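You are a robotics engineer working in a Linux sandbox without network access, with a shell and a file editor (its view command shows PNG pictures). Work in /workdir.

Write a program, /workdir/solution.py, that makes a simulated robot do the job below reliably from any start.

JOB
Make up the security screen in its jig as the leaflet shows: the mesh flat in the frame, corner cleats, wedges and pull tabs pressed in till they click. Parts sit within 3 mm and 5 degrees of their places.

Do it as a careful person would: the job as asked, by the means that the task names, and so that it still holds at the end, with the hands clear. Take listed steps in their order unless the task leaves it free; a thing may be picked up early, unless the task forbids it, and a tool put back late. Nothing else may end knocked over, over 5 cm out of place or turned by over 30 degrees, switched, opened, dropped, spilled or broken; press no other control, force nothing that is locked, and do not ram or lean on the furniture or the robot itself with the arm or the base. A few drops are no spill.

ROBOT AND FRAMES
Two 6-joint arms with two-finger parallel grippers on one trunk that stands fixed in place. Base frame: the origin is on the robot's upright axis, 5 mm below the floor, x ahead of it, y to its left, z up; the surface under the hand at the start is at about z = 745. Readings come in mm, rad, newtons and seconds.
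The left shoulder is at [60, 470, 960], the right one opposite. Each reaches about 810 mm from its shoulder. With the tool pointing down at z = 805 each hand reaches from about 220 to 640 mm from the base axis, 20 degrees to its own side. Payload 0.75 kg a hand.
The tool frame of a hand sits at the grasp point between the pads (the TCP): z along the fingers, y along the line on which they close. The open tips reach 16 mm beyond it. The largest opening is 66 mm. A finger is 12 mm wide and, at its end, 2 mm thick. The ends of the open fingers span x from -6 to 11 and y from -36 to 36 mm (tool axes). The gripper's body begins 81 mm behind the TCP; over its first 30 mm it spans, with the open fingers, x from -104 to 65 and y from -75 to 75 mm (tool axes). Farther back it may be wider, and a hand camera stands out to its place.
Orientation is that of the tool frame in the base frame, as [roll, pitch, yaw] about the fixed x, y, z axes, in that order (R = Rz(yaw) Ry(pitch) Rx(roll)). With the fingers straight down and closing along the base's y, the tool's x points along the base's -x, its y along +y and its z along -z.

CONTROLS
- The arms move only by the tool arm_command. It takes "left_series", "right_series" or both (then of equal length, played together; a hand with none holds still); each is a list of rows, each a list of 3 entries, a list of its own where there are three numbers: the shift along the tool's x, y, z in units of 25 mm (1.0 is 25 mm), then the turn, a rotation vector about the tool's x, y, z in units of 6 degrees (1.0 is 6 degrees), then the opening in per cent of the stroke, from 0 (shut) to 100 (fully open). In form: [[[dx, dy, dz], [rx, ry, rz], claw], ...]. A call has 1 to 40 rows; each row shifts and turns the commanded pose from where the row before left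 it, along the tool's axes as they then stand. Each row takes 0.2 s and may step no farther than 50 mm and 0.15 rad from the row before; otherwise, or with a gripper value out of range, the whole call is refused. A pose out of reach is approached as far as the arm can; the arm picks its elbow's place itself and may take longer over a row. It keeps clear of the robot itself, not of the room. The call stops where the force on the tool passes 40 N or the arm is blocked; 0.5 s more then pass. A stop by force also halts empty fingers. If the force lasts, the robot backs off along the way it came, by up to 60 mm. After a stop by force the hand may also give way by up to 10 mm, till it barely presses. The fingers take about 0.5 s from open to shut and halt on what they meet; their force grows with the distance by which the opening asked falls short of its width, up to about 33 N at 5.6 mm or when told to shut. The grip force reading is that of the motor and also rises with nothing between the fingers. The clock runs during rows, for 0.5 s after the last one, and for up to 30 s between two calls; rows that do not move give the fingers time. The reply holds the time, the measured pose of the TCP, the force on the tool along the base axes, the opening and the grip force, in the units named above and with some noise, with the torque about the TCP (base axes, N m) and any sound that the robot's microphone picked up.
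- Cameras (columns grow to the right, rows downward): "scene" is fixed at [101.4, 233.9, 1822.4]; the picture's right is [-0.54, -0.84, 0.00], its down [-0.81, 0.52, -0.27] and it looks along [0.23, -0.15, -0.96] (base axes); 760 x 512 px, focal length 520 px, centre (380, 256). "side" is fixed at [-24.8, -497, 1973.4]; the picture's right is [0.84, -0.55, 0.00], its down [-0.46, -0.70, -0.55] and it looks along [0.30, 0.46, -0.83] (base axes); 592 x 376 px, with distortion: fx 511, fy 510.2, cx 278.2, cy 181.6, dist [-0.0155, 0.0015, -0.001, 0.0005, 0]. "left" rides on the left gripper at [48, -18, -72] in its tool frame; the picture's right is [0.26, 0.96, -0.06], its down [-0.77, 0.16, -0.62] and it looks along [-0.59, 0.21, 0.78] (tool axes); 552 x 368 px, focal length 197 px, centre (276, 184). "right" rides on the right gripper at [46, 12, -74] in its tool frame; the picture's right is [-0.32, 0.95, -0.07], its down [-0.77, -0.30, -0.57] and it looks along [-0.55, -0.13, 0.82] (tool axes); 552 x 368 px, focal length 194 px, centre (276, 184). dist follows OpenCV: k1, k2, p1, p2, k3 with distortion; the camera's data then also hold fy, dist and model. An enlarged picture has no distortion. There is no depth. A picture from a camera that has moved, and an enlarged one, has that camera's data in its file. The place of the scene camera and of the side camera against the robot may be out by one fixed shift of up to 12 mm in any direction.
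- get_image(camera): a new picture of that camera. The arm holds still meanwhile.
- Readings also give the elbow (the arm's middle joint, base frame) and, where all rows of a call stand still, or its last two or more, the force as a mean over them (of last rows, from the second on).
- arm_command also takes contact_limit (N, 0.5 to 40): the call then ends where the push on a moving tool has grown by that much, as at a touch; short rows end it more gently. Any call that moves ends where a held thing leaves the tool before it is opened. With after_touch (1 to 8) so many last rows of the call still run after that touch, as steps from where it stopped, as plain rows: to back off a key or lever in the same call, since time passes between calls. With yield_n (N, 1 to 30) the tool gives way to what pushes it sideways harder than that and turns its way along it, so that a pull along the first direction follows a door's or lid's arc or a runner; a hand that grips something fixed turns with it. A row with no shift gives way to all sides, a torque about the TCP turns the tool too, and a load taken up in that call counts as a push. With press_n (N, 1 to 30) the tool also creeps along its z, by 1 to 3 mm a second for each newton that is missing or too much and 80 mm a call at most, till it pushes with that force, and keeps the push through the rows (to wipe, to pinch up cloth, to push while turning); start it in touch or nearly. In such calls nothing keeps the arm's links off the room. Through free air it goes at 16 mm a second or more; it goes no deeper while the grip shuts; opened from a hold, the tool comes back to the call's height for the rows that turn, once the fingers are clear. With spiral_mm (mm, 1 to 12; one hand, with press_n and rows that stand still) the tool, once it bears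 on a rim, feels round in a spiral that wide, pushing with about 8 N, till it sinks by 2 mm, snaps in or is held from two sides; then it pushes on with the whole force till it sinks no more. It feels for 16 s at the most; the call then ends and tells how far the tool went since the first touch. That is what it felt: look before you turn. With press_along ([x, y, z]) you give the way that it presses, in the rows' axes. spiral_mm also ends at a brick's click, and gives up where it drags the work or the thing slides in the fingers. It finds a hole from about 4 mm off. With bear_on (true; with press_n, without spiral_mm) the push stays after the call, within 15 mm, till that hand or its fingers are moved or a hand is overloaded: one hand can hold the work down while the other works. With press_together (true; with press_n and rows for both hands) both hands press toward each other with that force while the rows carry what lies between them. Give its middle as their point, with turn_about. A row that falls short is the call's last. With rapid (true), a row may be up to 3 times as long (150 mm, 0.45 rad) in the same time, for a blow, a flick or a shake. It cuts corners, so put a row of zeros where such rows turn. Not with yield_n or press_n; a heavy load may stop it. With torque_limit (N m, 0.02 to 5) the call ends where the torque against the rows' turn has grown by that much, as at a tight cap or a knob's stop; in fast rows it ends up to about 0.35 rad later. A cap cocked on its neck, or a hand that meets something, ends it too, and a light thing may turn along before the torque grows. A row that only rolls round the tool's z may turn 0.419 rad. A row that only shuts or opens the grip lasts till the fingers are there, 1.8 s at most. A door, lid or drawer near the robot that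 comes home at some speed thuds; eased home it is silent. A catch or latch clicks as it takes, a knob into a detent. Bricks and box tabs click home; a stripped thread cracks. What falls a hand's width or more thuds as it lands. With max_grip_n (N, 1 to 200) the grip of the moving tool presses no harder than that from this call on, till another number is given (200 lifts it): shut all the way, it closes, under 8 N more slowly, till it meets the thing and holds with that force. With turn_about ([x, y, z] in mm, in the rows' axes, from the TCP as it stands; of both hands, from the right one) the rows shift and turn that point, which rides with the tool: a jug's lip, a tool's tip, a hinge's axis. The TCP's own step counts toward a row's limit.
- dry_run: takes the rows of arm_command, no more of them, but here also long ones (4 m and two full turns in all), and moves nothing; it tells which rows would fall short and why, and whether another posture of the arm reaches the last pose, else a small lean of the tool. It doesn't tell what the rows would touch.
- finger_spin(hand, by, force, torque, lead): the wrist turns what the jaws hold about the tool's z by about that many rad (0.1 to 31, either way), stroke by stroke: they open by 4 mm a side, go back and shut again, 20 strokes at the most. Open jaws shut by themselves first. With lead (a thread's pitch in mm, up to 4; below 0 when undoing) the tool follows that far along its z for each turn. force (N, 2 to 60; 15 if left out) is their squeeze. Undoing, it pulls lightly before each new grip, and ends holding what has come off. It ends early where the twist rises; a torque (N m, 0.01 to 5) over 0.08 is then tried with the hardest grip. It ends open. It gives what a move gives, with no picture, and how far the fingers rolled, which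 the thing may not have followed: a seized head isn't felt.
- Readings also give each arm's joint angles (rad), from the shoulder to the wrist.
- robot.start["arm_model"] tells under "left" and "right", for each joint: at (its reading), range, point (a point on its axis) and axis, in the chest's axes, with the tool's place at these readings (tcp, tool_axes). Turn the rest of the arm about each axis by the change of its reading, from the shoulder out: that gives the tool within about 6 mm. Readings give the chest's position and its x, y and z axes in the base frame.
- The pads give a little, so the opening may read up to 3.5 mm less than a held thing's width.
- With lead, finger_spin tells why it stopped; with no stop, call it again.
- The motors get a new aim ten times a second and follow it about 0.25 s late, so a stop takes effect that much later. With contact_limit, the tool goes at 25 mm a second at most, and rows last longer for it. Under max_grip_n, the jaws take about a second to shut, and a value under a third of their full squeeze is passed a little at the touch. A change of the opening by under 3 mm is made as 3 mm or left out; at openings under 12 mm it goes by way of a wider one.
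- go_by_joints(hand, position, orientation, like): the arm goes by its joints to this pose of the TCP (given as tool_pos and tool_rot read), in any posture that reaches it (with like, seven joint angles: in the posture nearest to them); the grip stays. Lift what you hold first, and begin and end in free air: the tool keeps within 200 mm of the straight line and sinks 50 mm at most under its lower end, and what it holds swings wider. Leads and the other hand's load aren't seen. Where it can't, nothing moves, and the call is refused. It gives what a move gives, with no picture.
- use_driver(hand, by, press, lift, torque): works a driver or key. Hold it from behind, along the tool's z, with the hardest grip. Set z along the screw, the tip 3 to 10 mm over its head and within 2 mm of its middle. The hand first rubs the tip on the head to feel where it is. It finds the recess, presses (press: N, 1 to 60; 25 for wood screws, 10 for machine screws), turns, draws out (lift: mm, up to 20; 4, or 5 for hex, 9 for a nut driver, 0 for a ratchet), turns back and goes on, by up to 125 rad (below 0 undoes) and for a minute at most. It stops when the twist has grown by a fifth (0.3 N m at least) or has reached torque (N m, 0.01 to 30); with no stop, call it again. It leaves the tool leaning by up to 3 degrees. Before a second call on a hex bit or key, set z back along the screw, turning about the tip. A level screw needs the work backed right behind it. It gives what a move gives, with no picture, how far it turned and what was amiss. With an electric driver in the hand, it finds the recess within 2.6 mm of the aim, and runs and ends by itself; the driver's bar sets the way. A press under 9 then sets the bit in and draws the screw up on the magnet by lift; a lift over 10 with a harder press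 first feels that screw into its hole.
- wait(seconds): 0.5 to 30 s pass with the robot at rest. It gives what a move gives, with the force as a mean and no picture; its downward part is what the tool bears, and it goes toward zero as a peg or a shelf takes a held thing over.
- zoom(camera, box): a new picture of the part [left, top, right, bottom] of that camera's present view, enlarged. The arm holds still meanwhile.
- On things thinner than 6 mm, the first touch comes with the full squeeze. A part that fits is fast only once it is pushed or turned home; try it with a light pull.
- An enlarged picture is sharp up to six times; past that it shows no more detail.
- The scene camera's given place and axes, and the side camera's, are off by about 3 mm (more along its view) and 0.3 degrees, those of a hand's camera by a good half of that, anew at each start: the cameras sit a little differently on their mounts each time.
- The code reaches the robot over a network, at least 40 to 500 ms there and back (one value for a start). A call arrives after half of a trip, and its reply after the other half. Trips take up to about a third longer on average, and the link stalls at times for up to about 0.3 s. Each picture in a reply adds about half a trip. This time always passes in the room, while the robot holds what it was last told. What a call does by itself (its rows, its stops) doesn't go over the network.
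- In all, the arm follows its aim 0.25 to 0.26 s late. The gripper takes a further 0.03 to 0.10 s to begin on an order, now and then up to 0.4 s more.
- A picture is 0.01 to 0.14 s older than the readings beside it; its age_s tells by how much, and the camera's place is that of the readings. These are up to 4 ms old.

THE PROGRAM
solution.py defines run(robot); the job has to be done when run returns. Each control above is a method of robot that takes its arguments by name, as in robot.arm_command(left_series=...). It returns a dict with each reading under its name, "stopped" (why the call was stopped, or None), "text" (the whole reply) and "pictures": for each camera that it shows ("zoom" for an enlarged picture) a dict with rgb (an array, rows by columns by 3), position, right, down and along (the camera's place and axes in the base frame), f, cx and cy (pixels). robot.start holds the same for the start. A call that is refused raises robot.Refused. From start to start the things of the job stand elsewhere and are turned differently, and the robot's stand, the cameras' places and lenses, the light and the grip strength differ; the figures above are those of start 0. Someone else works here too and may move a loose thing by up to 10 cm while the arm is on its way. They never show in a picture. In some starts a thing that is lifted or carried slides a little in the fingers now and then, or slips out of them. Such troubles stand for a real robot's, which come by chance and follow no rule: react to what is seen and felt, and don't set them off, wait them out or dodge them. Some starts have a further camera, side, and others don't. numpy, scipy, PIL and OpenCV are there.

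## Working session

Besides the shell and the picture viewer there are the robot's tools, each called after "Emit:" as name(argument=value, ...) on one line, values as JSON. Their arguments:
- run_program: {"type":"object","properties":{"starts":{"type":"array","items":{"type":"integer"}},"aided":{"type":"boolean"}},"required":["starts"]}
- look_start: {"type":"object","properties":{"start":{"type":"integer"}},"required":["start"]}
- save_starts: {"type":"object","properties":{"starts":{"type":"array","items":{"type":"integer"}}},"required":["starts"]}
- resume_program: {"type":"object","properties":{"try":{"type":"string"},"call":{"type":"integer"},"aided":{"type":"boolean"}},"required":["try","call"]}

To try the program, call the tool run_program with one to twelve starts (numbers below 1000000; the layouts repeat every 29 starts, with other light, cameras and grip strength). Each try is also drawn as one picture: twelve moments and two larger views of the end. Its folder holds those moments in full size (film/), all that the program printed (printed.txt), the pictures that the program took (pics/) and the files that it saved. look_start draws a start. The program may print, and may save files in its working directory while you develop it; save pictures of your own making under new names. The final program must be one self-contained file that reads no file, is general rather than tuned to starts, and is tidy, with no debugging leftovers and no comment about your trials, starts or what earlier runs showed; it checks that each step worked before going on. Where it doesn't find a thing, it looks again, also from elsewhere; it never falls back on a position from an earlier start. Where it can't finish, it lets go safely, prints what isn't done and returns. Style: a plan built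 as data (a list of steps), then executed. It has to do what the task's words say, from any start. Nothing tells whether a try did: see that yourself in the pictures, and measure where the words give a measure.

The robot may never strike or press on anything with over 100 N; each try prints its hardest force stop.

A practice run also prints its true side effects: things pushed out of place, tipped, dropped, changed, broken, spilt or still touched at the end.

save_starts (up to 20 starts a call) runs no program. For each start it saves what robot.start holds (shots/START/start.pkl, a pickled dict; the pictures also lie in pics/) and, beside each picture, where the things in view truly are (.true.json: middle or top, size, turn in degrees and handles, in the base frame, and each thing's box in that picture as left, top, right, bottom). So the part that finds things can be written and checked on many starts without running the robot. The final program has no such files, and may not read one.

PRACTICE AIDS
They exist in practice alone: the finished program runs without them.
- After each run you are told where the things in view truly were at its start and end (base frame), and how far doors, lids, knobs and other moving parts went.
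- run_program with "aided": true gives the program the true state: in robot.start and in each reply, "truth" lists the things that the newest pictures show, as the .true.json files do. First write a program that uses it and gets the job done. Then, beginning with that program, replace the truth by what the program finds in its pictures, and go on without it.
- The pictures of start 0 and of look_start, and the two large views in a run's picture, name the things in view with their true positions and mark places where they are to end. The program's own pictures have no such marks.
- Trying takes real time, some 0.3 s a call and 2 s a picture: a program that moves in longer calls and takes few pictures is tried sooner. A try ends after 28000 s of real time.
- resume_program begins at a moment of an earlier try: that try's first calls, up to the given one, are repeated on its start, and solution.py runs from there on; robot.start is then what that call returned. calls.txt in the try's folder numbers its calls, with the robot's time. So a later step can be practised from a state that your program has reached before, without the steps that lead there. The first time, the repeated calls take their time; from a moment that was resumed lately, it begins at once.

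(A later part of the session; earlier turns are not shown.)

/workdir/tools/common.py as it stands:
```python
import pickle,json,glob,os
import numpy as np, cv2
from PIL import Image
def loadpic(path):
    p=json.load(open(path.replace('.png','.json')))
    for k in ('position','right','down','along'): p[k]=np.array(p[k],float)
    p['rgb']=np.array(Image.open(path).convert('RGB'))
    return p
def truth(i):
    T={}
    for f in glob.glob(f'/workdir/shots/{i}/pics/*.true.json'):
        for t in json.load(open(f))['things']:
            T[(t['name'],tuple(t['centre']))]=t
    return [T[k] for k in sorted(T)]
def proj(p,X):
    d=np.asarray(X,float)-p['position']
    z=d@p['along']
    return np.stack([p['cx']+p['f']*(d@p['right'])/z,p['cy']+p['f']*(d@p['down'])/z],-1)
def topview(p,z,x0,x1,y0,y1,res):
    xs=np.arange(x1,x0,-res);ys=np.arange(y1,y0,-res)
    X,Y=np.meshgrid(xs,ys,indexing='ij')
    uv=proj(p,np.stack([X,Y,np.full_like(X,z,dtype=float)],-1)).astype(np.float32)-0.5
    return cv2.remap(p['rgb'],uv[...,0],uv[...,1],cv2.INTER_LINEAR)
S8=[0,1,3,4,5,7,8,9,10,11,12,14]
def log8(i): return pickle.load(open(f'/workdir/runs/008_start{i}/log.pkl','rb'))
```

```bash
cd /workdir && cat src/h_work.py
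```

```text
# ---------------------------------------------------------------- the work

PADS = np.array([(x, y, 15.0) for x in (-25, 30) for y in (-15, 15)])
MOST_ROUNDS, MOST_KNOCKS, MOST_SEARCHES = 28, 5, 4
LIGHT_PUSH, FIRM_PUSH = 6.0, 30.0
NUDGES = [shift((k > 1) * 1.2 * turn(k * 137.5 * DEG * Z)[:3, 0]) for k in range(10)]


def nearest_alike(thing, seat):
    return min(alike(thing.kind, seat), key=lambda pose: stride(pose, thing.pose))


def misfit(thing, seat):
    """How far the thing's corners are from their places at most: sideways, and in height."""
    gaps = apart(thing.pose, nearest_alike(thing, seat), thing.kind.shape.corners)
    return gaps[:2].max(), gaps[2]


def best_face(sights, thing):
    """The pose of a wedge on the table: the one it has, unless it fits the picture much better on another face."""
    shape, yaw, trials = thing.kind.shape, heading(thing.pose), []
    poses = [lying(shape, face, *thing.middle[:2], yaw, TABLE_HEIGHT) for face in rolled(0, 49, -49, 90, -90, 180)]
    own = max(poses, key=lambda pose: pose[2, :3] @ thing.pose[2, :3])
    for pose in poses:
        found = match(sights, [Body(shape, pose)], thing.middle, doubt_of((3, 4, 2), (2, 1, 1), turn(yaw * Z)))
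        head_start = (pose is own) * (9 if own is poses[0] else 28)
        trials.append((found.score + 150 * found.share + head_start, thing.pose if pose is own else found.motion @ pose))
    return max(trials, key=lambda trial: trial[0])[1]


class Fitter:
    """Carries out the steps of the plan with whichever arm suits."""

    def __init__(self, robot):
        self.bench, self.arms = Bench(robot), [Arm(robot, side) for side in SHOULDERS]
        self.parked, self.calibrated = set(), set()
        self.step = self.move = self.nudges = None
        self.shunned, self.drifts, self.searched = [], {}, False
        self.margins = itertools.cycle((0, 7, -7))  # Jagged edges can look like wires, but not at every enlargement.

    # ---- getting about

    def park(self, arm):
        way = np.sign(SHOULDERS[arm.side][1])
        pose = shift(190, way * 660, 1030) @ turn(way * 0.9 * Z) @ DOWN
        for _ in range(3 * (arm not in self.parked)):
            arm.stand_off()
            arm.anchor()
            arm.follow(*route(arm, pose, self.bench.bodies(arm.load)))
            if stride(arm.pose, pose) < 120:
                break
        self.parked.add(arm)

    def clear_view(self):
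        for arm in self.arms:
            self.park(arm)

    def travel(self, arm, pose):
        for other in self.arms:
            if other is not arm:
                self.park(other)
        arm.adrift |= arm in self.parked  # A stop of the other arm resets this one's command as well.
        self.parked.discard(arm)
        arm.stand_off()
        arm.arrive(pose, route(arm, pose, self.bench.bodies(arm.load)))

    def nearest_arm(self, point):
        return min(self.arms, key=lambda arm: np.linalg.norm(point - SHOULDERS[arm.side]) + 60 * (arm in self.parked))

    # ---- looking

    def survey(self, anew):
        self.clear_view()
        if 'jig' not in self.bench.fixtures:
            self.bench.find_jig()
        self.bench.survey(self.step.kind, anew)

    def surroundings(self, arm, *but):
        if arm.load:
            arm.load.pose = arm.pose @ arm.load_in_tool
        return [arm.fingers, *self.bench.bodies(*but)]

    def look(self, arm):
        """A picture from the hand, placed by the jig and the parts that are known to sit in it."""
        view, bench = arm.picture(), self.bench
        if np.linalg.norm((arm.pose - bench.jig)[:2, 3]) < 240:
            seated = [thing for thing in bench.things if thing.seated and thing.kind.name != 'mesh']
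            landmarks = [bench.fixtures['jig'], *(thing.body for thing in seated)]
            others = [body for body in self.surroundings(arm, *seated) if body is not landmarks[0]]
            arm.calibration.learn(view, arm.camera, arm.pose[:3, 3], landmarks, others, least=0.4)
        return view

    def calibrate(self, arm):
        """Looks at the jig in several postures of the wrist."""
        if arm in self.calibrated:
            return
        x, y = self.bench.jig[:2, 3] - SHOULDERS[arm.side][:2]
        toward = shift(*SHOULDERS[arm.side][:2], self.bench.jig[2, 3]) @ turn(np.arctan2(y, x) * Z)
        near = min(np.hypot(x, y) - 60, 540)
        arm.opening = Arm.STROKE
        postures = ((-60, 0, 110, 20, 0, 0), (0, 50, 85, 25, 15, 60), (-20, -50, 80, 5, -15, -60),
                    (20, 0, 75, 30, -15, 10), (0, 0, 75, 0, 10, 120))
        for out, aside, up, lean, roll, spin in postures:
            self.travel(arm, toward @ shift(near + out, aside, up) @ turn(DEG * np.array([roll, -lean, 0]))
                        @ turn(spin * DEG * Z) @ DOWN)
            arm.learn_fingers(self.look(arm))
        self.calibrated.add(arm)

    def refind(self, arm, thing):
        """Finds a loose thing with the hand's camera; on the dark frame, only few of its edges show."""
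        view = self.bench.prepared(self.look(arm), thing.kind, thing.middle)
        least = (0.18 if self.bench.on_jig(thing.middle) else 0.35) * 0.75 ** self.bench.times_lost(thing)
        others, before = self.surroundings(arm, thing), thing.pose
        seek = functools.partial(arm.calibration.learn, view, arm.camera, thing.middle, [thing.body], others)
        widely = thing.doubt + doubt_of((4, 4, 5), (6, 3, 3), turn(heading(thing.pose) * Z))
        found = seek(thing.doubt, least) or seek(widely, least + 0.12)
        if not found or np.linalg.norm(apply(found.motion, thing.middle) - thing.middle) > 22:
            raise Lost(thing, 'is not where it was')
        thing.pose, thing.merit = found.motion @ thing.pose, max(thing.merit, 2 * found.share)
        if 'wedge' in thing.kind.name and corners_of(thing.body)[:, 2].min() < TABLE_HEIGHT + 4:
            thing.pose = best_face([(view, others)], thing)
        if np.linalg.norm(rotvec(thing.pose @ inv(before))) > 20 * DEG:
            raise Trouble(f'the {thing.kind.name} lies otherwise than it seemed to')

    def inspect(self, arm, thing):
        """Goes to look at a thing from above."""
        self.calibrate(arm)
        arm.opening = Arm.STROKE
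        self.travel(arm, viewpoint(arm, thing.middle, 60))
        self.refind(arm, thing)

    def search(self, kind):
        """The loose parts of a kind; unless the scene camera has made sure of one, the hands look for it."""
        bench = self.bench
        enough, self.searched = 0 if self.searched else SURE, True
        spots = [thing.middle for thing in bench.loose(kind.name) + bench.lost[-1:] + bench.of_kind('board')]
        spots += [bench.jig[:3, 3]] + [(x, y) for y in (500, 300, 100, -100, -300, -480) for x in (330, 540)]
        for x, y, *_ in spots:
            if any(thing.merit >= enough for thing in bench.loose(kind.name)):
                break
            point = np.array([x, y, TABLE_HEIGHT])
            arm = self.nearest_arm(point)
            if hand_fits(viewpoint(arm, point, 140), 0, bench.bodies()):
                self.calibrate(arm)
                arm.opening = 0
                self.travel(arm, viewpoint(arm, point, 140))
                bench.find(Plan(self.look(arm), bench.beyond_table), kind.name)
        if not bench.loose(kind.name):
            bench.vain_searches[kind.name] += 1
            raise Trouble(f'no {kind.name} is to be found')
        return bench.loose(kind.name)

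    def hard_to_see(self, thing):
        """Against the frame's many lines, the ends of a wedge can't be made out."""
        return 'wedge' in thing.kind.name and self.bench.on_jig(thing.middle)

    def watch_load(self, arm, play=1.0, roll=0.4):
        """Finds where the load sits in the fingers: about where it did, or slid some way along the pads."""
        view, thing = self.look(arm), arm.load
        sights, plain = [(view, self.surroundings(arm, thing))], not self.hard_to_see(thing)
        slide = play if plain else 0.1
        little = doubt_of((0.3 * slide, 0.1 * play, 0.3 * slide), (roll, 0.5 * slide, 0.15 * play), arm.pose)
        guesses = [(thing.pose, little, 7)] + plain * [(thing.pose, little + doubt_of((4, 0, 3), (1, 8, 0), arm.pose), 0)]
        thing.pose = best_guess(sights, thing.kind.shape, apply(arm.pose, TIP - 4 * Z), guesses)[0]
        arm.load_in_tool = inv(arm.pose) @ thing.pose

    def show_load(self, move):
        """Looks at the load against the bare table."""
        arm = move.arm
        self.travel(arm, shift(40 * Z) @ put_aside(self.bench, move).goal @ inv(arm.load_in_tool))
        self.watch_load(arm, 4.0, 3.0)

    def review(self, arm, thing, seat):
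        """Takes a part to be in its seat, unless the picture speaks against that; tells whether the part shows."""
        guesses = [(nearest_alike(thing, seat), doubt_of(0.7, (0.5, 0.2, 0.2), seat), 11),
                   (thing.pose, doubt_of(2.0, (2.5, 1.5, 1.5), seat), 0)]
        sights = [(self.look(arm), self.surroundings(arm, thing))]
        pose, share = best_guess(sights, thing.kind.shape, thing.middle, guesses)
        thing.pose = pose if share > 0.35 else guesses[0][0]
        return share > 0.35

    def watch_sheet(self, thing):
        self.clear_view()
        pose = self.bench.mesh_on_frame(next(self.margins))
        if pose is None:
            raise Lost(thing, 'is not to be seen on the frame')
        thing.pose = pose

    # ---- handling

    def pick(self, move):
        _, arm, thing, grip, *_ = move
        self.calibrate(arm)
        arm.opening, up = grip.opening, along_pads(thing.pose @ grip.pose)
        scoop = 4 * (Z - up[2] * up)  # Of a rolled hand, the lower finger is to touch first.
        self.travel(arm, shift((grip.depth + 28) * up) @ thing.pose @ grip.pose)
        for _ in range(2):
            self.refind(arm, thing)
            arm.check_reach(thing.pose @ grip.pose, 3.0)
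            arm.settle(shift((grip.depth + 5) * up + scoop) @ thing.pose @ grip.pose, PADS, (1.2, 1.2, 2.0))
        arm.sink((arm.tip - scoop - apply(thing.pose @ grip.pose, TIP))[2] + grip.dig, up)
        arm.grip(0)
        if not -3.5 < arm.width - grip.width < 2:
            self.shunned.append(grip.pose)
            raise Lost(thing, 'was missed by the fingers')
        offset = twist_between(inv(grip.pose), inv(arm.pose) @ thing.pose, TIP) * (1, 0, 1, 1, 1, 0)
        arm.lift(thing, twisted(inv(grip.pose), offset, TIP), arm.width)
        # Once lifted, a part turns flat to the pads, except for a wedge that they hold across its corners.
        side = max(np.vstack([arm.load_in_tool[:3, :3].T * way for way in SIDES]), key=lambda axis: axis[1])
        wedged = 'wedge' in thing.kind.name and arm.width > grip.width - 0.35
        if side[1] > 0.9 and (not wedged or self.bench.in_board(thing.kind, thing.pose)):
            arm.load_in_tool, side, wedged = turn(np.cross(side, Y), TIP - 3 * Z) @ arm.load_in_tool, Y, False
        self.watch_load(arm, 4.0, 1 + 20 * abs(side[2]))
        if wedged and move.manner == 'seat' and len(self.shunned) < 4:
            raise Trouble(f'the {thing.kind.name} sits askew in the fingers')

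    def bring(self, move, height, slack=1.0):
        """Holds the load at this height exactly above its goal."""
        _, arm, thing, *_ = move
        self.travel(arm, shift((height + 18) * Z) @ attitude(move) @ inv(arm.load_in_tool))
        self.watch_load(arm)
        for attempt in range(8):
            place, tolerance = shift(height * Z) @ attitude(move), slack * 1.12 ** attempt * np.array([0.5, 0.5, 1.4])
            arm.settle(place @ inv(arm.load_in_tool), apply(arm.load_in_tool, thing.kind.shape.corners), tolerance)
            self.watch_load(arm)
            if (apart(thing.pose, place, thing.kind.shape.corners) < 1.5 * tolerance).all():
                return
        raise Trouble(f'the {thing.kind.name} does not come to rest above its place')

    def lower(self, move, beyond=0.0):
        """Lowers the load till it is at its goal where the fingers hold it."""
        arm = move.arm
        arm.sink((arm.tip - apply(move.goal @ inv(arm.load_in_tool), TIP))[2] + beyond)

    def enter(self, move, nudge):
        """Lowers the load into the mouth of its seat, allowing for how the arm has drifted in doing so before.

        A short bar is slid in from outside till it drops behind the stops.  A wedge goes in with the end nearer to
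        the fingers first, and is slid till that end butts on its neighbour.
        """
        arm, way = move.arm, SIDES[int(apply(move.grip.pose, TIP)[0] > 0)]
        entry = np.multiply(self.step.entry, (way, 1, 1))
        aimed = move._replace(goal=shift(-self.drifts[arm]) @ move.goal @ nudge @ shift(entry))
        self.bring(aimed, self.step.height)
        above = arm.tip
        self.lower(aimed)
        self.drifts[arm] = 0.3 * self.drifts[arm] + np.clip(arm.tip - above, -3, 3) * (0.6, 0.6, 0)
        for beyond in (0, 0.35, 0.7) if any(entry) else ():
            pose = attitude(move) @ nudge @ shift(-beyond * entry * (1, 1, 0)) @ inv(arm.load_in_tool)
            arm.drag(pose, *((0.0, 16.0) if self.step.clicks and not beyond else (LIGHT_PUSH, 8.0)))
            if arm.clicks if self.step.clicks else (arm.tip - apply(pose, TIP))[2] < 2:
                break

    def push_in(self, move, aim):
        """Presses the load into its seat, firmly only if it has entered; tells whether it is about as low as the aim."""
        _, arm, thing, grip, *_ = move
        for force in (LIGHT_PUSH, FIRM_PUSH):
            arm.press(force)
            thing.clicked = self.step.clicks and arm.clicks > 0
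            if thing.clicked:
                return True
            self.watch_load(arm, 2.0, 2.0)
            rises = (apply(thing.pose, thing.kind.shape.corners) - apply(aim, thing.kind.shape.corners))[:, 2]
            height = min(max(rises.mean(), rises.max() - 3.5), (arm.tip - apply(aim @ grip.pose, TIP))[2] + 4.5)
            if height > 6.6 or not self.step.clicks:
                break
        return height < 4.5

    def set_down(self, move):
        _, arm, thing, _, goal, _ = move
        shape = thing.kind.shape
        self.bring(move, 6.0, 3.0)
        self.lower(move, 0.8)
        arm.release()
        face = min(thing.kind.faces, key=lambda face: np.linalg.norm((face - goal)[2, :3]))
        floor = corners_of(Body(shape, goal))[:, 2].min()
        thing.pose = lying(shape, face, *thing.middle[:2], heading(thing.pose), floor)
        thing.doubt = doubt_of((2.5, 2.5, 0.7), (2, 1, 3), turn(heading(thing.pose) * Z))

    def touch(self, arm, thing, grip):
        """Sets the fingertips down at the thing; gives how much higher than planned they come to rest."""
        self.calibrate(arm)
        arm.opening, pose = grip.opening, thing.pose @ grip.pose
        self.travel(arm, shift((grip.depth + 25) * Z) @ pose)
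        self.look(arm)
        arm.settle(shift((grip.depth + 8) * Z) @ pose, PADS, (1.2, 1.2, 2.0))
        arm.sink((arm.tip - apply(pose, TIP))[2] + grip.dig)
        return (arm.tip - apply(pose, TIP))[2]

    def look_anew_for(self, thing):
        self.bench.things.remove(thing)
        self.survey(anew=False)

    # ---- the manners of a move

    def relay(self, move):
        self.pick(move)
        self.set_down(move)

    def tumble(self, move):
        """Sets a wedge down on an edge and tips it over onto its next face."""
        _, arm, thing, _, goal, _ = move
        self.pick(move)
        self.bring(move, 6.0, 3.0)
        self.lower(move, 0.8)
        arm.load, way = None, np.cross(Z, goal[:3, 0])
        arm.drag(shift(4 * way) @ arm.pose, 1.5 * LIGHT_PUSH)
        arm.grip(arm.width + 3.5)
        arm.glide(18 * way, 3.0)
        arm.release()
        self.look_anew_for(thing)

    def rescue(self, move):
        """Takes a part as it happens to lie, and lays it where it is plain to see."""
        _, arm, thing, grip, goal, _ = move
        seen = copy.copy(thing)
        if not self.bench.on_jig(thing.middle):
            with contextlib.suppress(Trouble):
                self.inspect(arm, seen)
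        thing.pose = shift(seen.middle - thing.middle) @ thing.pose
        self.touch(arm, thing, grip)
        arm.grip(0)
        if arm.width < 4:
            raise Lost(thing, 'was missed by the fingers')
        arm.lift(thing, inv(arm.pose) @ thing.pose, 7.0)
        self.travel(arm, shift(22 * Z) @ goal @ grip.pose)
        self.lower(move)
        arm.grip(grip.opening)
        arm.release()
        self.look_anew_for(thing)

    def haul(self, move):
        _, arm, thing, grip, goal, _ = move
        self.touch(arm, thing, grip)
        start = arm.pose
        arm.drag(goal @ inv(thing.pose) @ start, LIGHT_PUSH)
        twist = twist_between(start, arm.pose, apply(start, TIP)) * (1, 1, 0, 0, 0, 1)
        thing.pose, way = twisted(thing.pose, twist, apply(start, TIP)), np.linalg.norm(twist[:3])
        thing.doubt = doubt_of((1.5 + way / 8, 1.5 + way / 8, 0.7), (1, 1, 1 + way / 12))
        arm.rise()

    def seat(self, move):
        _, arm, thing, _, goal, _ = move
        self.pick(move)
        arm.clicks = 0
        for nudge in itertools.islice(self.nudges, 5):
            if self.hard_to_see(thing):
                self.show_load(move)
            aim = attitude(move)
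            self.enter(move, nudge)
            if self.push_in(move, aim):
                break
            arm.glide(15 * Z)
        else:
            raise Trouble(f'the {thing.kind.name} does not go in')
        arm.release()
        thing.doubt = doubt_of(1.5, (2, 1.5, 1.5), thing.pose)
        if not (thing.clicked or self.review(arm, thing, goal) or self.step.clicks):
            raise Lost(thing, 'is not where it was put')

    def spread(self, move):
        """Takes the mesh by its faces and lays it on the frame, far edge first."""
        _, arm, thing, grip, goal, _ = move
        self.inspect(arm, thing)
        thing.doubt, arm.opening = doubt_of(1.0, 0.7), grip.opening
        outside, under, *tilting = sheet_path(thing.body, grip, False)
        self.travel(arm, outside)
        arm.settle(outside, PADS, (2.0, 2.0, 2.0))
        self.look(arm)
        arm.glide((under - arm.pose)[:3, 3])
        in_tool = inv(grip.pose) @ shift((apply(under, TIP) - arm.tip) * (1, 1, 0) @ thing.pose[:3, :3])
        arm.grip(GAPES[0])
        arm.sweep(tilting, GAPES[1:])
        arm.grip(0)
        arm.lift(thing, in_tool, grip.width)
        self.look(arm)
        outside, *tilting = sheet_path(Body(thing.kind.shape, goal), grip._replace(pose=inv(arm.load_in_tool)), True)
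        self.travel(arm, shift(25 * Z) @ tilting[-1])
        self.look(arm)
        arm.settle(shift(15 * Z) @ tilting[-1], apply(arm.load_in_tool, thing.kind.shape.corners), (1.5, 1.5, 3.0))
        arm.glide((tilting[-1] - arm.pose)[2, 3] * Z)
        arm.load = None
        arm.grip(GAPES[-1])
        arm.sweep(tilting[-2::-1], GAPES[-2::-1])
        self.look(arm)
        arm.glide((outside - tilting[0])[:3, 3])
        arm.glide(30 * Z, 9.0)
        thing.pose, thing.doubt = shift(1.3 * Z) @ goal, doubt_of((5, 5, 1), (1, 1, 3))

    # ---- finishing a part that has been put in

    def press_home(self, thing, seat):
        """Presses on the part where it stands highest, till it sits; tells whether it does."""
        spots = top_spots(thing.kind)
        for attempt in range(4):
            aside, high = misfit(thing, seat)
            heard = any(arm.clicks for arm in self.arms)
            if thing.clicked or aside < 2.5 and high < 2.5 and (heard or not self.step.clicks):
                return True
            if attempt == 3 or aside > 4 or high > 6:
                break
            weighted = [(*spot, cost - apply(thing.pose, spot)[2] / 2) for *spot, cost in spots]
            hold = next(holds(self.arms, [thing.pose], touches(weighted), self.bench.bodies(thing)), None)
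            if not hold:
                break
            self.touch(hold.arm, thing, hold.grip)
            thing.clicked = hold.arm.press(FIRM_PUSH + 3 * attempt if self.step.clicks else 2 * LIGHT_PUSH)
            pressed = apply(hold.grip.pose, TIP)
            felt = (hold.arm.tip - apply(seat, pressed))[2] > -4
            hold.arm.rise()
            spots = [(*spot, cost + 3 * (np.linalg.norm(spot - pressed) < 10)) for *spot, cost in spots]
            if not (thing.clicked or self.review(hold.arm, thing, seat) or felt):
                raise Lost(thing, 'is not where it was put')
        return False

    def ease_in(self, thing, seat):
        """Slides the mesh on the frame till it drops into its recess; tells whether it has."""
        if not self.bench.on_jig(thing.middle):
            return False
        fits, aside, ahead = 0, np.inf, 1
        for _ in range(8):
            # A mesh that is caught on the rim by a hair seems to fit, too; a further push takes it in.
            # One that stays a single wire out however it is pushed has had its wires miscounted.
            self.watch_sheet(thing)
            goal = nearest_alike(thing, seat)
            before, aside = aside, misfit(thing, goal)[0]
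            fits = fits + 1 if aside < 1.4 else (fits + 0.35) * (aside < 1.4 + WIRE_PITCH)
            if fits >= 2:
                return True
            way = np.clip((inv(thing.pose) @ goal)[:3, 3], -0.5, 0.5) * (2, 2, 0)
            ahead = -2 if ahead > 0 and aside > max(before - 1, 3) else 1  # A leading edge that catches is relieved.
            spots = [(*spot, cost - ahead * (spot @ way) / 60) for *spot, cost in top_spots(thing.kind)]
            hold = next(holds(self.arms, [thing.pose], touches(spots, 45), self.bench.bodies(thing)), None)
            if not hold:
                break
            twist = twist_between(thing.pose, goal @ shift(1.5 * way)) * (1, 1, 0, 0, 0, 1)
            self.haul(Move(0, hold.arm, thing, hold.grip, twisted(thing.pose, twist), 'haul'))
        raise Trouble('the mesh does not drop into its recess')

    # ---- the steps

    def advance(self):
        """Does the next thing that the step needs; tells whether the step is done."""
        bench, step = self.bench, self.step
        seat = bench.jig @ shift((bench.scale - 1) * step.place[:3, 3]) @ step.place
        things = self.search(bench.kinds[step.kind])
        things = [thing for thing in things if bench.on_jig(thing.middle)] or things
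        things = [thing for thing in things if thing.merit >= SURE] or things
        for thing in things:
            if step.finish(self, thing, seat):
                thing.pose, thing.seated = nearest_alike(thing, seat), True
                return True
        self.move = step.choose(bench, self.arms, things, seat, self.shunned)
        if not self.move:
            self.inspect(self.nearest_arm(things[0].middle), things[0])
            raise Trouble(f'no hand can take the {step.kind} as it lies')
        if self.move.manner == 'haul':
            self.inspect(self.move.arm, self.move.thing)
        getattr(self, self.move.manner)(self.move)
        return False

    def free_hands(self):
        """Lays down what the hands hold, and lifts them clear."""
        for arm in set(self.arms) - self.parked:
            with contextlib.suppress(Trouble):
                if arm.load:
                    arm.glide(20 * Z)
                    self.set_down(put_aside(self.bench, self.move))
            if arm.load:
                corners = corners_of(Body(arm.load.kind.shape, arm.pose @ arm.load_in_tool))
                arm.sink(max((corners[:, 2] - self.bench.floor_under(corners, arm.load)).min(), 1))
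                self.bench.lose(arm.load)
            arm.release()

    def carry_out(self, step):
        """Works at the step till it has been checked as done; after trouble, it begins again with a new look."""
        self.step, self.move, self.shunned, self.nudges = step, None, [], itertools.cycle(NUDGES)
        self.drifts, self.searched, troubled = dict.fromkeys(self.arms, np.zeros(3)), False, False
        for arm in self.arms:
            arm.clicks = arm.knocks = 0
        for rounds in range(MOST_ROUNDS):
            try:
                if troubled:
                    self.free_hands()
                if troubled or not rounds:
                    self.survey(anew=not rounds)
                troubled = False
                if self.advance():
                    return
            except Trouble as trouble:
                print(f'{step.title}: {trouble}')
                troubled = True
                if isinstance(trouble, Lost):
                    self.bench.lose(trouble.thing)
                if self.move:
                    self.shunned.append(self.move.grip.pose)
            if sum(arm.knocks for arm in self.arms) >= MOST_KNOCKS:
                raise Trouble('the arms keep meeting something')
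            if self.bench.vain_searches[step.kind] >= MOST_SEARCHES:
                break
        raise Trouble('it has not worked after many attempts')


# ---------------------------------------------------------------- the plan

# place: in the jig's frame; entry: the offset from it at which the part is lowered, from this height, to be slid home.
Step = namedtuple('Step', 'title kind place clicks choose finish height entry',
                  defaults=(False, part_move, Fitter.press_home, 13.0, (0, 0, 0)))
NEAR, RIGHT, FAR, LEFT = range(4)


def frame_side(side, inward=0.0, up=0.0, along=0.0):
    """A pose on one side of the frame, in the jig's frame."""
    half, reach = (FRAME_LONG, FRAME_SHORT)[::SIDES[side % 2]]
    return turn(side * np.pi / 2 * Z) @ shift(along * half, inward - reach, up)


PLAN = [
    Step('far long bar', 'long bar', frame_side(FAR)),
    Step('near long bar', 'long bar', frame_side(NEAR)),
    Step('left short bar', 'short bar', frame_side(LEFT), entry=(0, -4, 6)),
    Step('right short bar', 'short bar', frame_side(RIGHT), entry=(0, -4, 6)),
    Step('far left cleat', 'cleat', frame_side(LEFT, 0, 6.2, -1), clicks=True),
    Step('far right cleat', 'cleat', frame_side(FAR, 0, 6.2, -1), clicks=True),
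    Step('near right cleat', 'cleat', frame_side(RIGHT, 0, 6.2, -1), clicks=True),
    Step('near left cleat', 'cleat', frame_side(NEAR, 0, 6.2, -1), clicks=True),
    Step('mesh', 'mesh', shift(BAR_LEDGE * Z), choose=sheet_move, finish=Fitter.ease_in),
    Step('far long wedge', 'long wedge', frame_side(FAR, 24.1, 7), clicks=True, entry=(4.5, 0, 4)),
    Step('near long wedge', 'long wedge', frame_side(NEAR, 24.1, 7), clicks=True, entry=(4.5, 0, 4)),
    Step('right short wedge', 'short wedge', frame_side(RIGHT, 24.1, 7), clicks=True, entry=(4.5, 0, 4)),
    Step('left short wedge', 'short wedge', frame_side(LEFT, 24.1, 7), clicks=True, entry=(4.5, 0, 4)),
    Step('left pull tab', 'tab', frame_side(LEFT, 8.6, 6.2), clicks=True, height=20.0),
    Step('right pull tab', 'tab', frame_side(RIGHT, 8.6, 6.2), clicks=True, height=20.0),
]


def run(robot):
    fitter, done = Fitter(robot), 0
    try:
        for step in PLAN:
            fitter.carry_out(step)
            done += 1
    except (Trouble, robot.Refused) as trouble:
        print(f'Giving up: {trouble}.')
    with contextlib.suppress(Trouble, robot.Refused):
        fitter.free_hands()
        fitter.clear_view()
    print('Not done: ' + ', '.join(step.title for step in PLAN[done:]) if PLAN[done:] else 'The screen is made up.')
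```

```bash
cd /workdir && cat dev/env.py; ls; ls runs 2>/dev/null | tail -30
```

```text
import sys,glob,pickle,time,os
os.environ.setdefault('OMP_NUM_THREADS','1');os.environ.setdefault('OPENBLAS_NUM_THREADS','1')
sys.path.insert(0,'/workdir/tools')
from common import loadpic,log8,S8,truth,Image
for f in sorted(glob.glob('/workdir/src/*.py')): exec(compile(open(f).read(),f,'exec'))
np.set_printoptions(linewidth=200,suppress=True,precision=2)
def overlay(view,bodies,others=(),g=0.7,im=None,col=(0,255,255)):
    if im is None: im=np.ascontiguousarray((255*(view.rgb/255.)**g).astype('uint8'))
    e=visible_edges(view,bodies,list(others))
    if len(e.points)==0: return im
    pl,ev=edge_peaks(view,e,3,2); ok=((abs(pl)<1.2*e.blur[:,None])&(ev>.3)).any(1)
    for u,o in zip(view.project(e.points)[0],ok): cv2.circle(im,(int(u[0]*16),int(u[1]*16)),12,col if o else (255,0,0),-1,cv2.LINE_AA,4)
    return im
def sheet(ims,cols=3,w=480,out='/tmp/a.png'):
    h=int(w*ims[0].shape[0]/ims[0].shape[1]); ims=[cv2.resize(i,(w,h),interpolation=cv2.INTER_AREA) for i in ims]
    while len(ims)%cols: ims.append(ims[0]*0)
    Image.fromarray(np.vstack([np.hstack(ims[k:k+cols]) for k in range(0,len(ims),cols)])).save(out)
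def label(im,t): cv2.putText(im,t,(4,16),0,.55,(0,0,0),3);cv2.putText(im,t,(4,16),0,.55,(255,255,0),1); return im
def readpose(s,h):
    T=shift(np.array(s[h+'_tool_pos'],float));T[:3,:3]=Rotation.from_euler('xyz',s[h+'_tool_rot']).as_matrix();return T
class FakeScene:
    def __init__(s,i):
        L=log8(i); s.L=L
        s.full=[l for l in L if l[0]=='pic' and l[2]=='full'][0]; s.truth=pickle.load(open('/workdir/dev/truth%d.pkl'%i,'rb')); s.full=s.full[4]
        T=[l[1]['rgb'].astype('f4') for l in L if l[0]=='tile']; F=cv2.resize(s.full['rgb'].astype('f4'),(2280,1536))
        for k in range(9):
            r=F[k//3*512:][:512,k%3*760:][:,:760]; T[k]=T[k]*np.median((r+1)/(T[k]+1))
        s.big=np.vstack([np.hstack(T[k:k+3]) for k in(0,3,6)]); s.n=0
    def get_image(s,camera): return {'pictures':{'scene':s.full}}
    def zoom(s,camera,box):
        s.n+=1; l,t,r,b=box; k=760/(r-l); p=dict(s.full); p.update(f=p['f']*k,cx=(p['cx']-l)*k,cy=(p['cy']-t)*k)
        M=np.array([[3/k,0,3*l+1.5/k-.5],[0,3/k,3*t+1.5/k-.5]])
        p['rgb']=np.clip(cv2.warpAffine(s.big,M,(760,512),flags=cv2.WARP_INVERSE_MAP|cv2.INTER_CUBIC),0,255).astype('u1')
        return {'pictures':{'zoom':p}}
def loadbench(i):
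    s,F,T=pickle.load(open('/workdir/dev/bench/bench%d.pkl'%i,'rb')); b=Bench(None); b.scale=s; b.kinds=part_kinds(s)
    b.fixtures.update({k:Body({'jig':Shape(jig_solids(),s),'leaflet':Shape(leaflet_solids()),'rest':Shape(rest_solids())}[k],v) for k,v in F.items() if k in('jig','leaflet','rest')})
    b.things=[Thing(b.kinds[n],p,doubt_of(1,1)) for n,p in T if abs(p[1,3])<590 or p[1,3]>0]; b.footprints=np.vstack([apply(p,s.corners) for s,p in [b.fixtures['jig']]+[t.body for t in b.things]]); return b
def topmap(b,extra=(),k=0.36):
    im=np.full((int(760*k),int(1400*k),3),235,'u1'); P=lambda p:np.c_[(700-p[:,1])*k,(900-p[:,0])*k].round().astype('i4')
    for s in SHOULDERS.values():
        for r in (590,700): cv2.circle(im,tuple(int(v) for v in P(s[None])[0]),int(r*k),(150,150,255),1,cv2.LINE_AA)
    for shape,pose in sorted([*b.bodies(),*extra],key=lambda o:o.pose[2,3]):
        cv2.fillConvexPoly(im,cv2.convexHull(P(apply(pose,shape.corners))),[int(c*.85) for c in shape.colours[0]],cv2.LINE_AA)
    return im
def loadlog(r): return pickle.load(open('/workdir/runs/%s/log.pkl'%r,'rb'))
def logpic(L,n):
    c=[l for l in L if l[0]=='call' and l[1]==n][0]; p=dict(list(c[4]['pictures'].values())[0]); p['rgb']=cv2.imdecode(p['rgb'],1); return p
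def picnums(L,a,b): return [l[1] for l in L if l[0]=='call' and a<=l[1]<=b and l[2] in('get_image','zoom') and isinstance(l[4],dict)]
def bright(p,g=.7): return np.ascontiguousarray((255*(p['rgb']/255.)**g).astype('u1'))
class Replay:
    def __init__(s,r):
        s.L=loadlog(r); s.S=[l[1] for l in s.L if l[0]=='shapes'][0]; s.cache={}; s.M=[]; n=0
        for l in s.L:
            if l[0]=='call': n=l[1]
            if l[0]=='match': s.M.append((n,l))
    def shape(s,k):
        if k not in s.cache: s.cache[k]=Shape([Solid(*x) for x in s.S[k][0]],s.S[k][1])
        return s.cache[k]
    def B(s,bs): return [Body(s.shape(k),p.astype(float)) for k,p in bs]
    def args(s,l):
        sights,bodies,pivot,doubt=l[5]; out=[]
        for n,w,pose,o in sights:
            v=View(logpic(s.L,n),pose); out.append((v.woven(w[0]) if w else v,s.B(o)))
        return out,s.B(bodies),pivot,doubt
    def pick(s,who,a=0,b=1e9): return [(n,l) for n,l in s.M if a<=n<=b and re.search(who,l[1])]
    def draw(s,n,l,again=False,k=0,filt=False):
        sights,bodies,pivot,doubt=s.args(l)
        if again: m=match(sights,bodies,pivot,doubt); M,sh=m.motion,m.share
        else: M,sh=twisted(np.eye(4),l[4],pivot),l[2]
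        v,o=sights[k]
        return label(overlay(v,[Body(b.shape,M@b.pose) for b in bodies],o,im=np.ascontiguousarray((v.smooth*1.5).clip(0,255).astype('u1')) if filt else None),'%d %s %.2f'%(n,l[1],sh))
class Dummy: pass
def state_at(r,n,L=None):
    """Fitter as saved at the last step end before call n."""
    L=L or loadlog(r); k=0; blob=None
    for l in L:
        if l[0]=='call': k=l[1]
        if l[0]=='state' and k<=n: blob=l[1]
    rb=Dummy(); rb.start=dict([l[1] for l in L if l[0]=='start'][0]); rb.start['pictures']={k:{**p,'rgb':cv2.imdecode(p['rgb'],1)} for k,p in rb.start['pictures'].items()}
    f=Fitter(rb); src=open('/workdir/dev/dbg.py').read(); exec(src[src.index('def load_state'):src.index('RESUME=')],globals()); load_state(f,blob); return f
def scenes(L): return [l[1] for l in L if l[0]=='call' and l[2]=='get_image' and l[3]['camera']=='scene']
class LogScene:
    """Serves a logged scene picture and the logged zooms that followed it."""
    def __init__(s,L,n):
        s.full=logpic(L,n); s.z=[]; s.hit=s.n=0
        for l in L:
            if l[0]=='call' and l[1]==n: s.truth=l[4].get('truth')
            if l[0]=='call' and l[1]>n:
                if l[2]!='zoom': break
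                s.z.append((np.array(l[3]['box']),logpic(L,l[1])))
    def get_image(s,camera): return {'pictures':{'scene':s.full}}
    def zoom(s,camera,box):
        s.n+=1; l,t,r,b=box; m=.12*(r-l); C=[(B[2]-B[0],k) for k,(B,p) in enumerate(s.z) if B[0]<l+1.5*m and B[1]<t+m and B[2]>r-1.5*m and B[3]>b-m]
        if C: s.hit+=1; return {'pictures':{'zoom':s.z[min(C)[1]][1]}}
        k=760/(r-l); p=dict(s.full); p.update(f=p['f']*k,cx=(p['cx']-l)*k,cy=(p['cy']-t)*k)
        p['rgb']=cv2.warpAffine(p['rgb'],np.array([[1/k,0,l+.5/k-.5],[0,1/k,t+.5/k-.5]]),(760,512),flags=cv2.WARP_INVERSE_MAP|cv2.INTER_CUBIC)
        return {'pictures':{'zoom':p}}
class DirScene(LogScene):
    """Serves a scene picture of a plain try, and the zooms that followed it."""
    def __init__(s,r,n):
        d='/workdir/runs/%s/pics/'%r; s.full=loadpic(d+'%03d_scene.png'%n); s.z=[]; s.hit=s.n=0; k=n+1
        while os.path.exists(d+'%03d_zoom.png'%k):
            p=loadpic(d+'%03d_zoom.png'%k); m=p['f']/s.full['f']; l,t=s.full['cx']-p['cx']/m,s.full['cy']-p['cy']/m; h,w=p['rgb'].shape[:2]
            s.z.append((np.array([l,t,l+w/m,t+h/m]),p)); k+=1
def dirscenes(r): return sorted(int(os.path.basename(f).split('_')[0]) for f in glob.glob('/workdir/runs/%s/pics/*_scene.png'%r))
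def fresh_fitter():
    rb=Dummy(); rb.start=pickle.load(open('/workdir/dev/start.pkl','rb')); return Fitter(rb)
def bench2(i):
    s,F,T,fp,bt,con=pickle.load(open('/workdir/dev/b2/%d.pkl'%i,'rb')); b=Bench(None); b.scale=s; b.kinds=part_kinds(s); b.footprints=fp; b.beyond_table=np.unpackbits(bt).reshape(Plan.SIZE)>0
    b.fixtures.update({k:Body({'jig':Shape(jig_solids(),s),'leaflet':Shape(leaflet_solids()),'rest':Shape(rest_solids())}[k],v) for k,v in F.items() if k in('jig','leaflet','rest')})
    b.things=[Thing(b.kinds[n],p,doubt_of(1,1),m) for n,p,m,u in T]; b.latest=Dummy(); b.latest.contrast=con.astype('f4'); return b
def seat_for(b,step): return b.jig@shift((b.scale-1)*step.place[:3,3])@step.place
dev
pics
runs
shots
side.bin
solution.py
src
start0
tools
026_start129
026_start130
027_start9
028_start145
028_start146
028_start147
028_start148
028_start150
028_start151
028_start153
028_start154
028_start155
028_start157
028_start158
028_start159
029_start158
030_start158
031_start158
032_start15
032_start16
032_start17
032_start18
032_start19
032_start20
032_start21
032_start22
032_start23
032_start24
032_start25
032_start26
```

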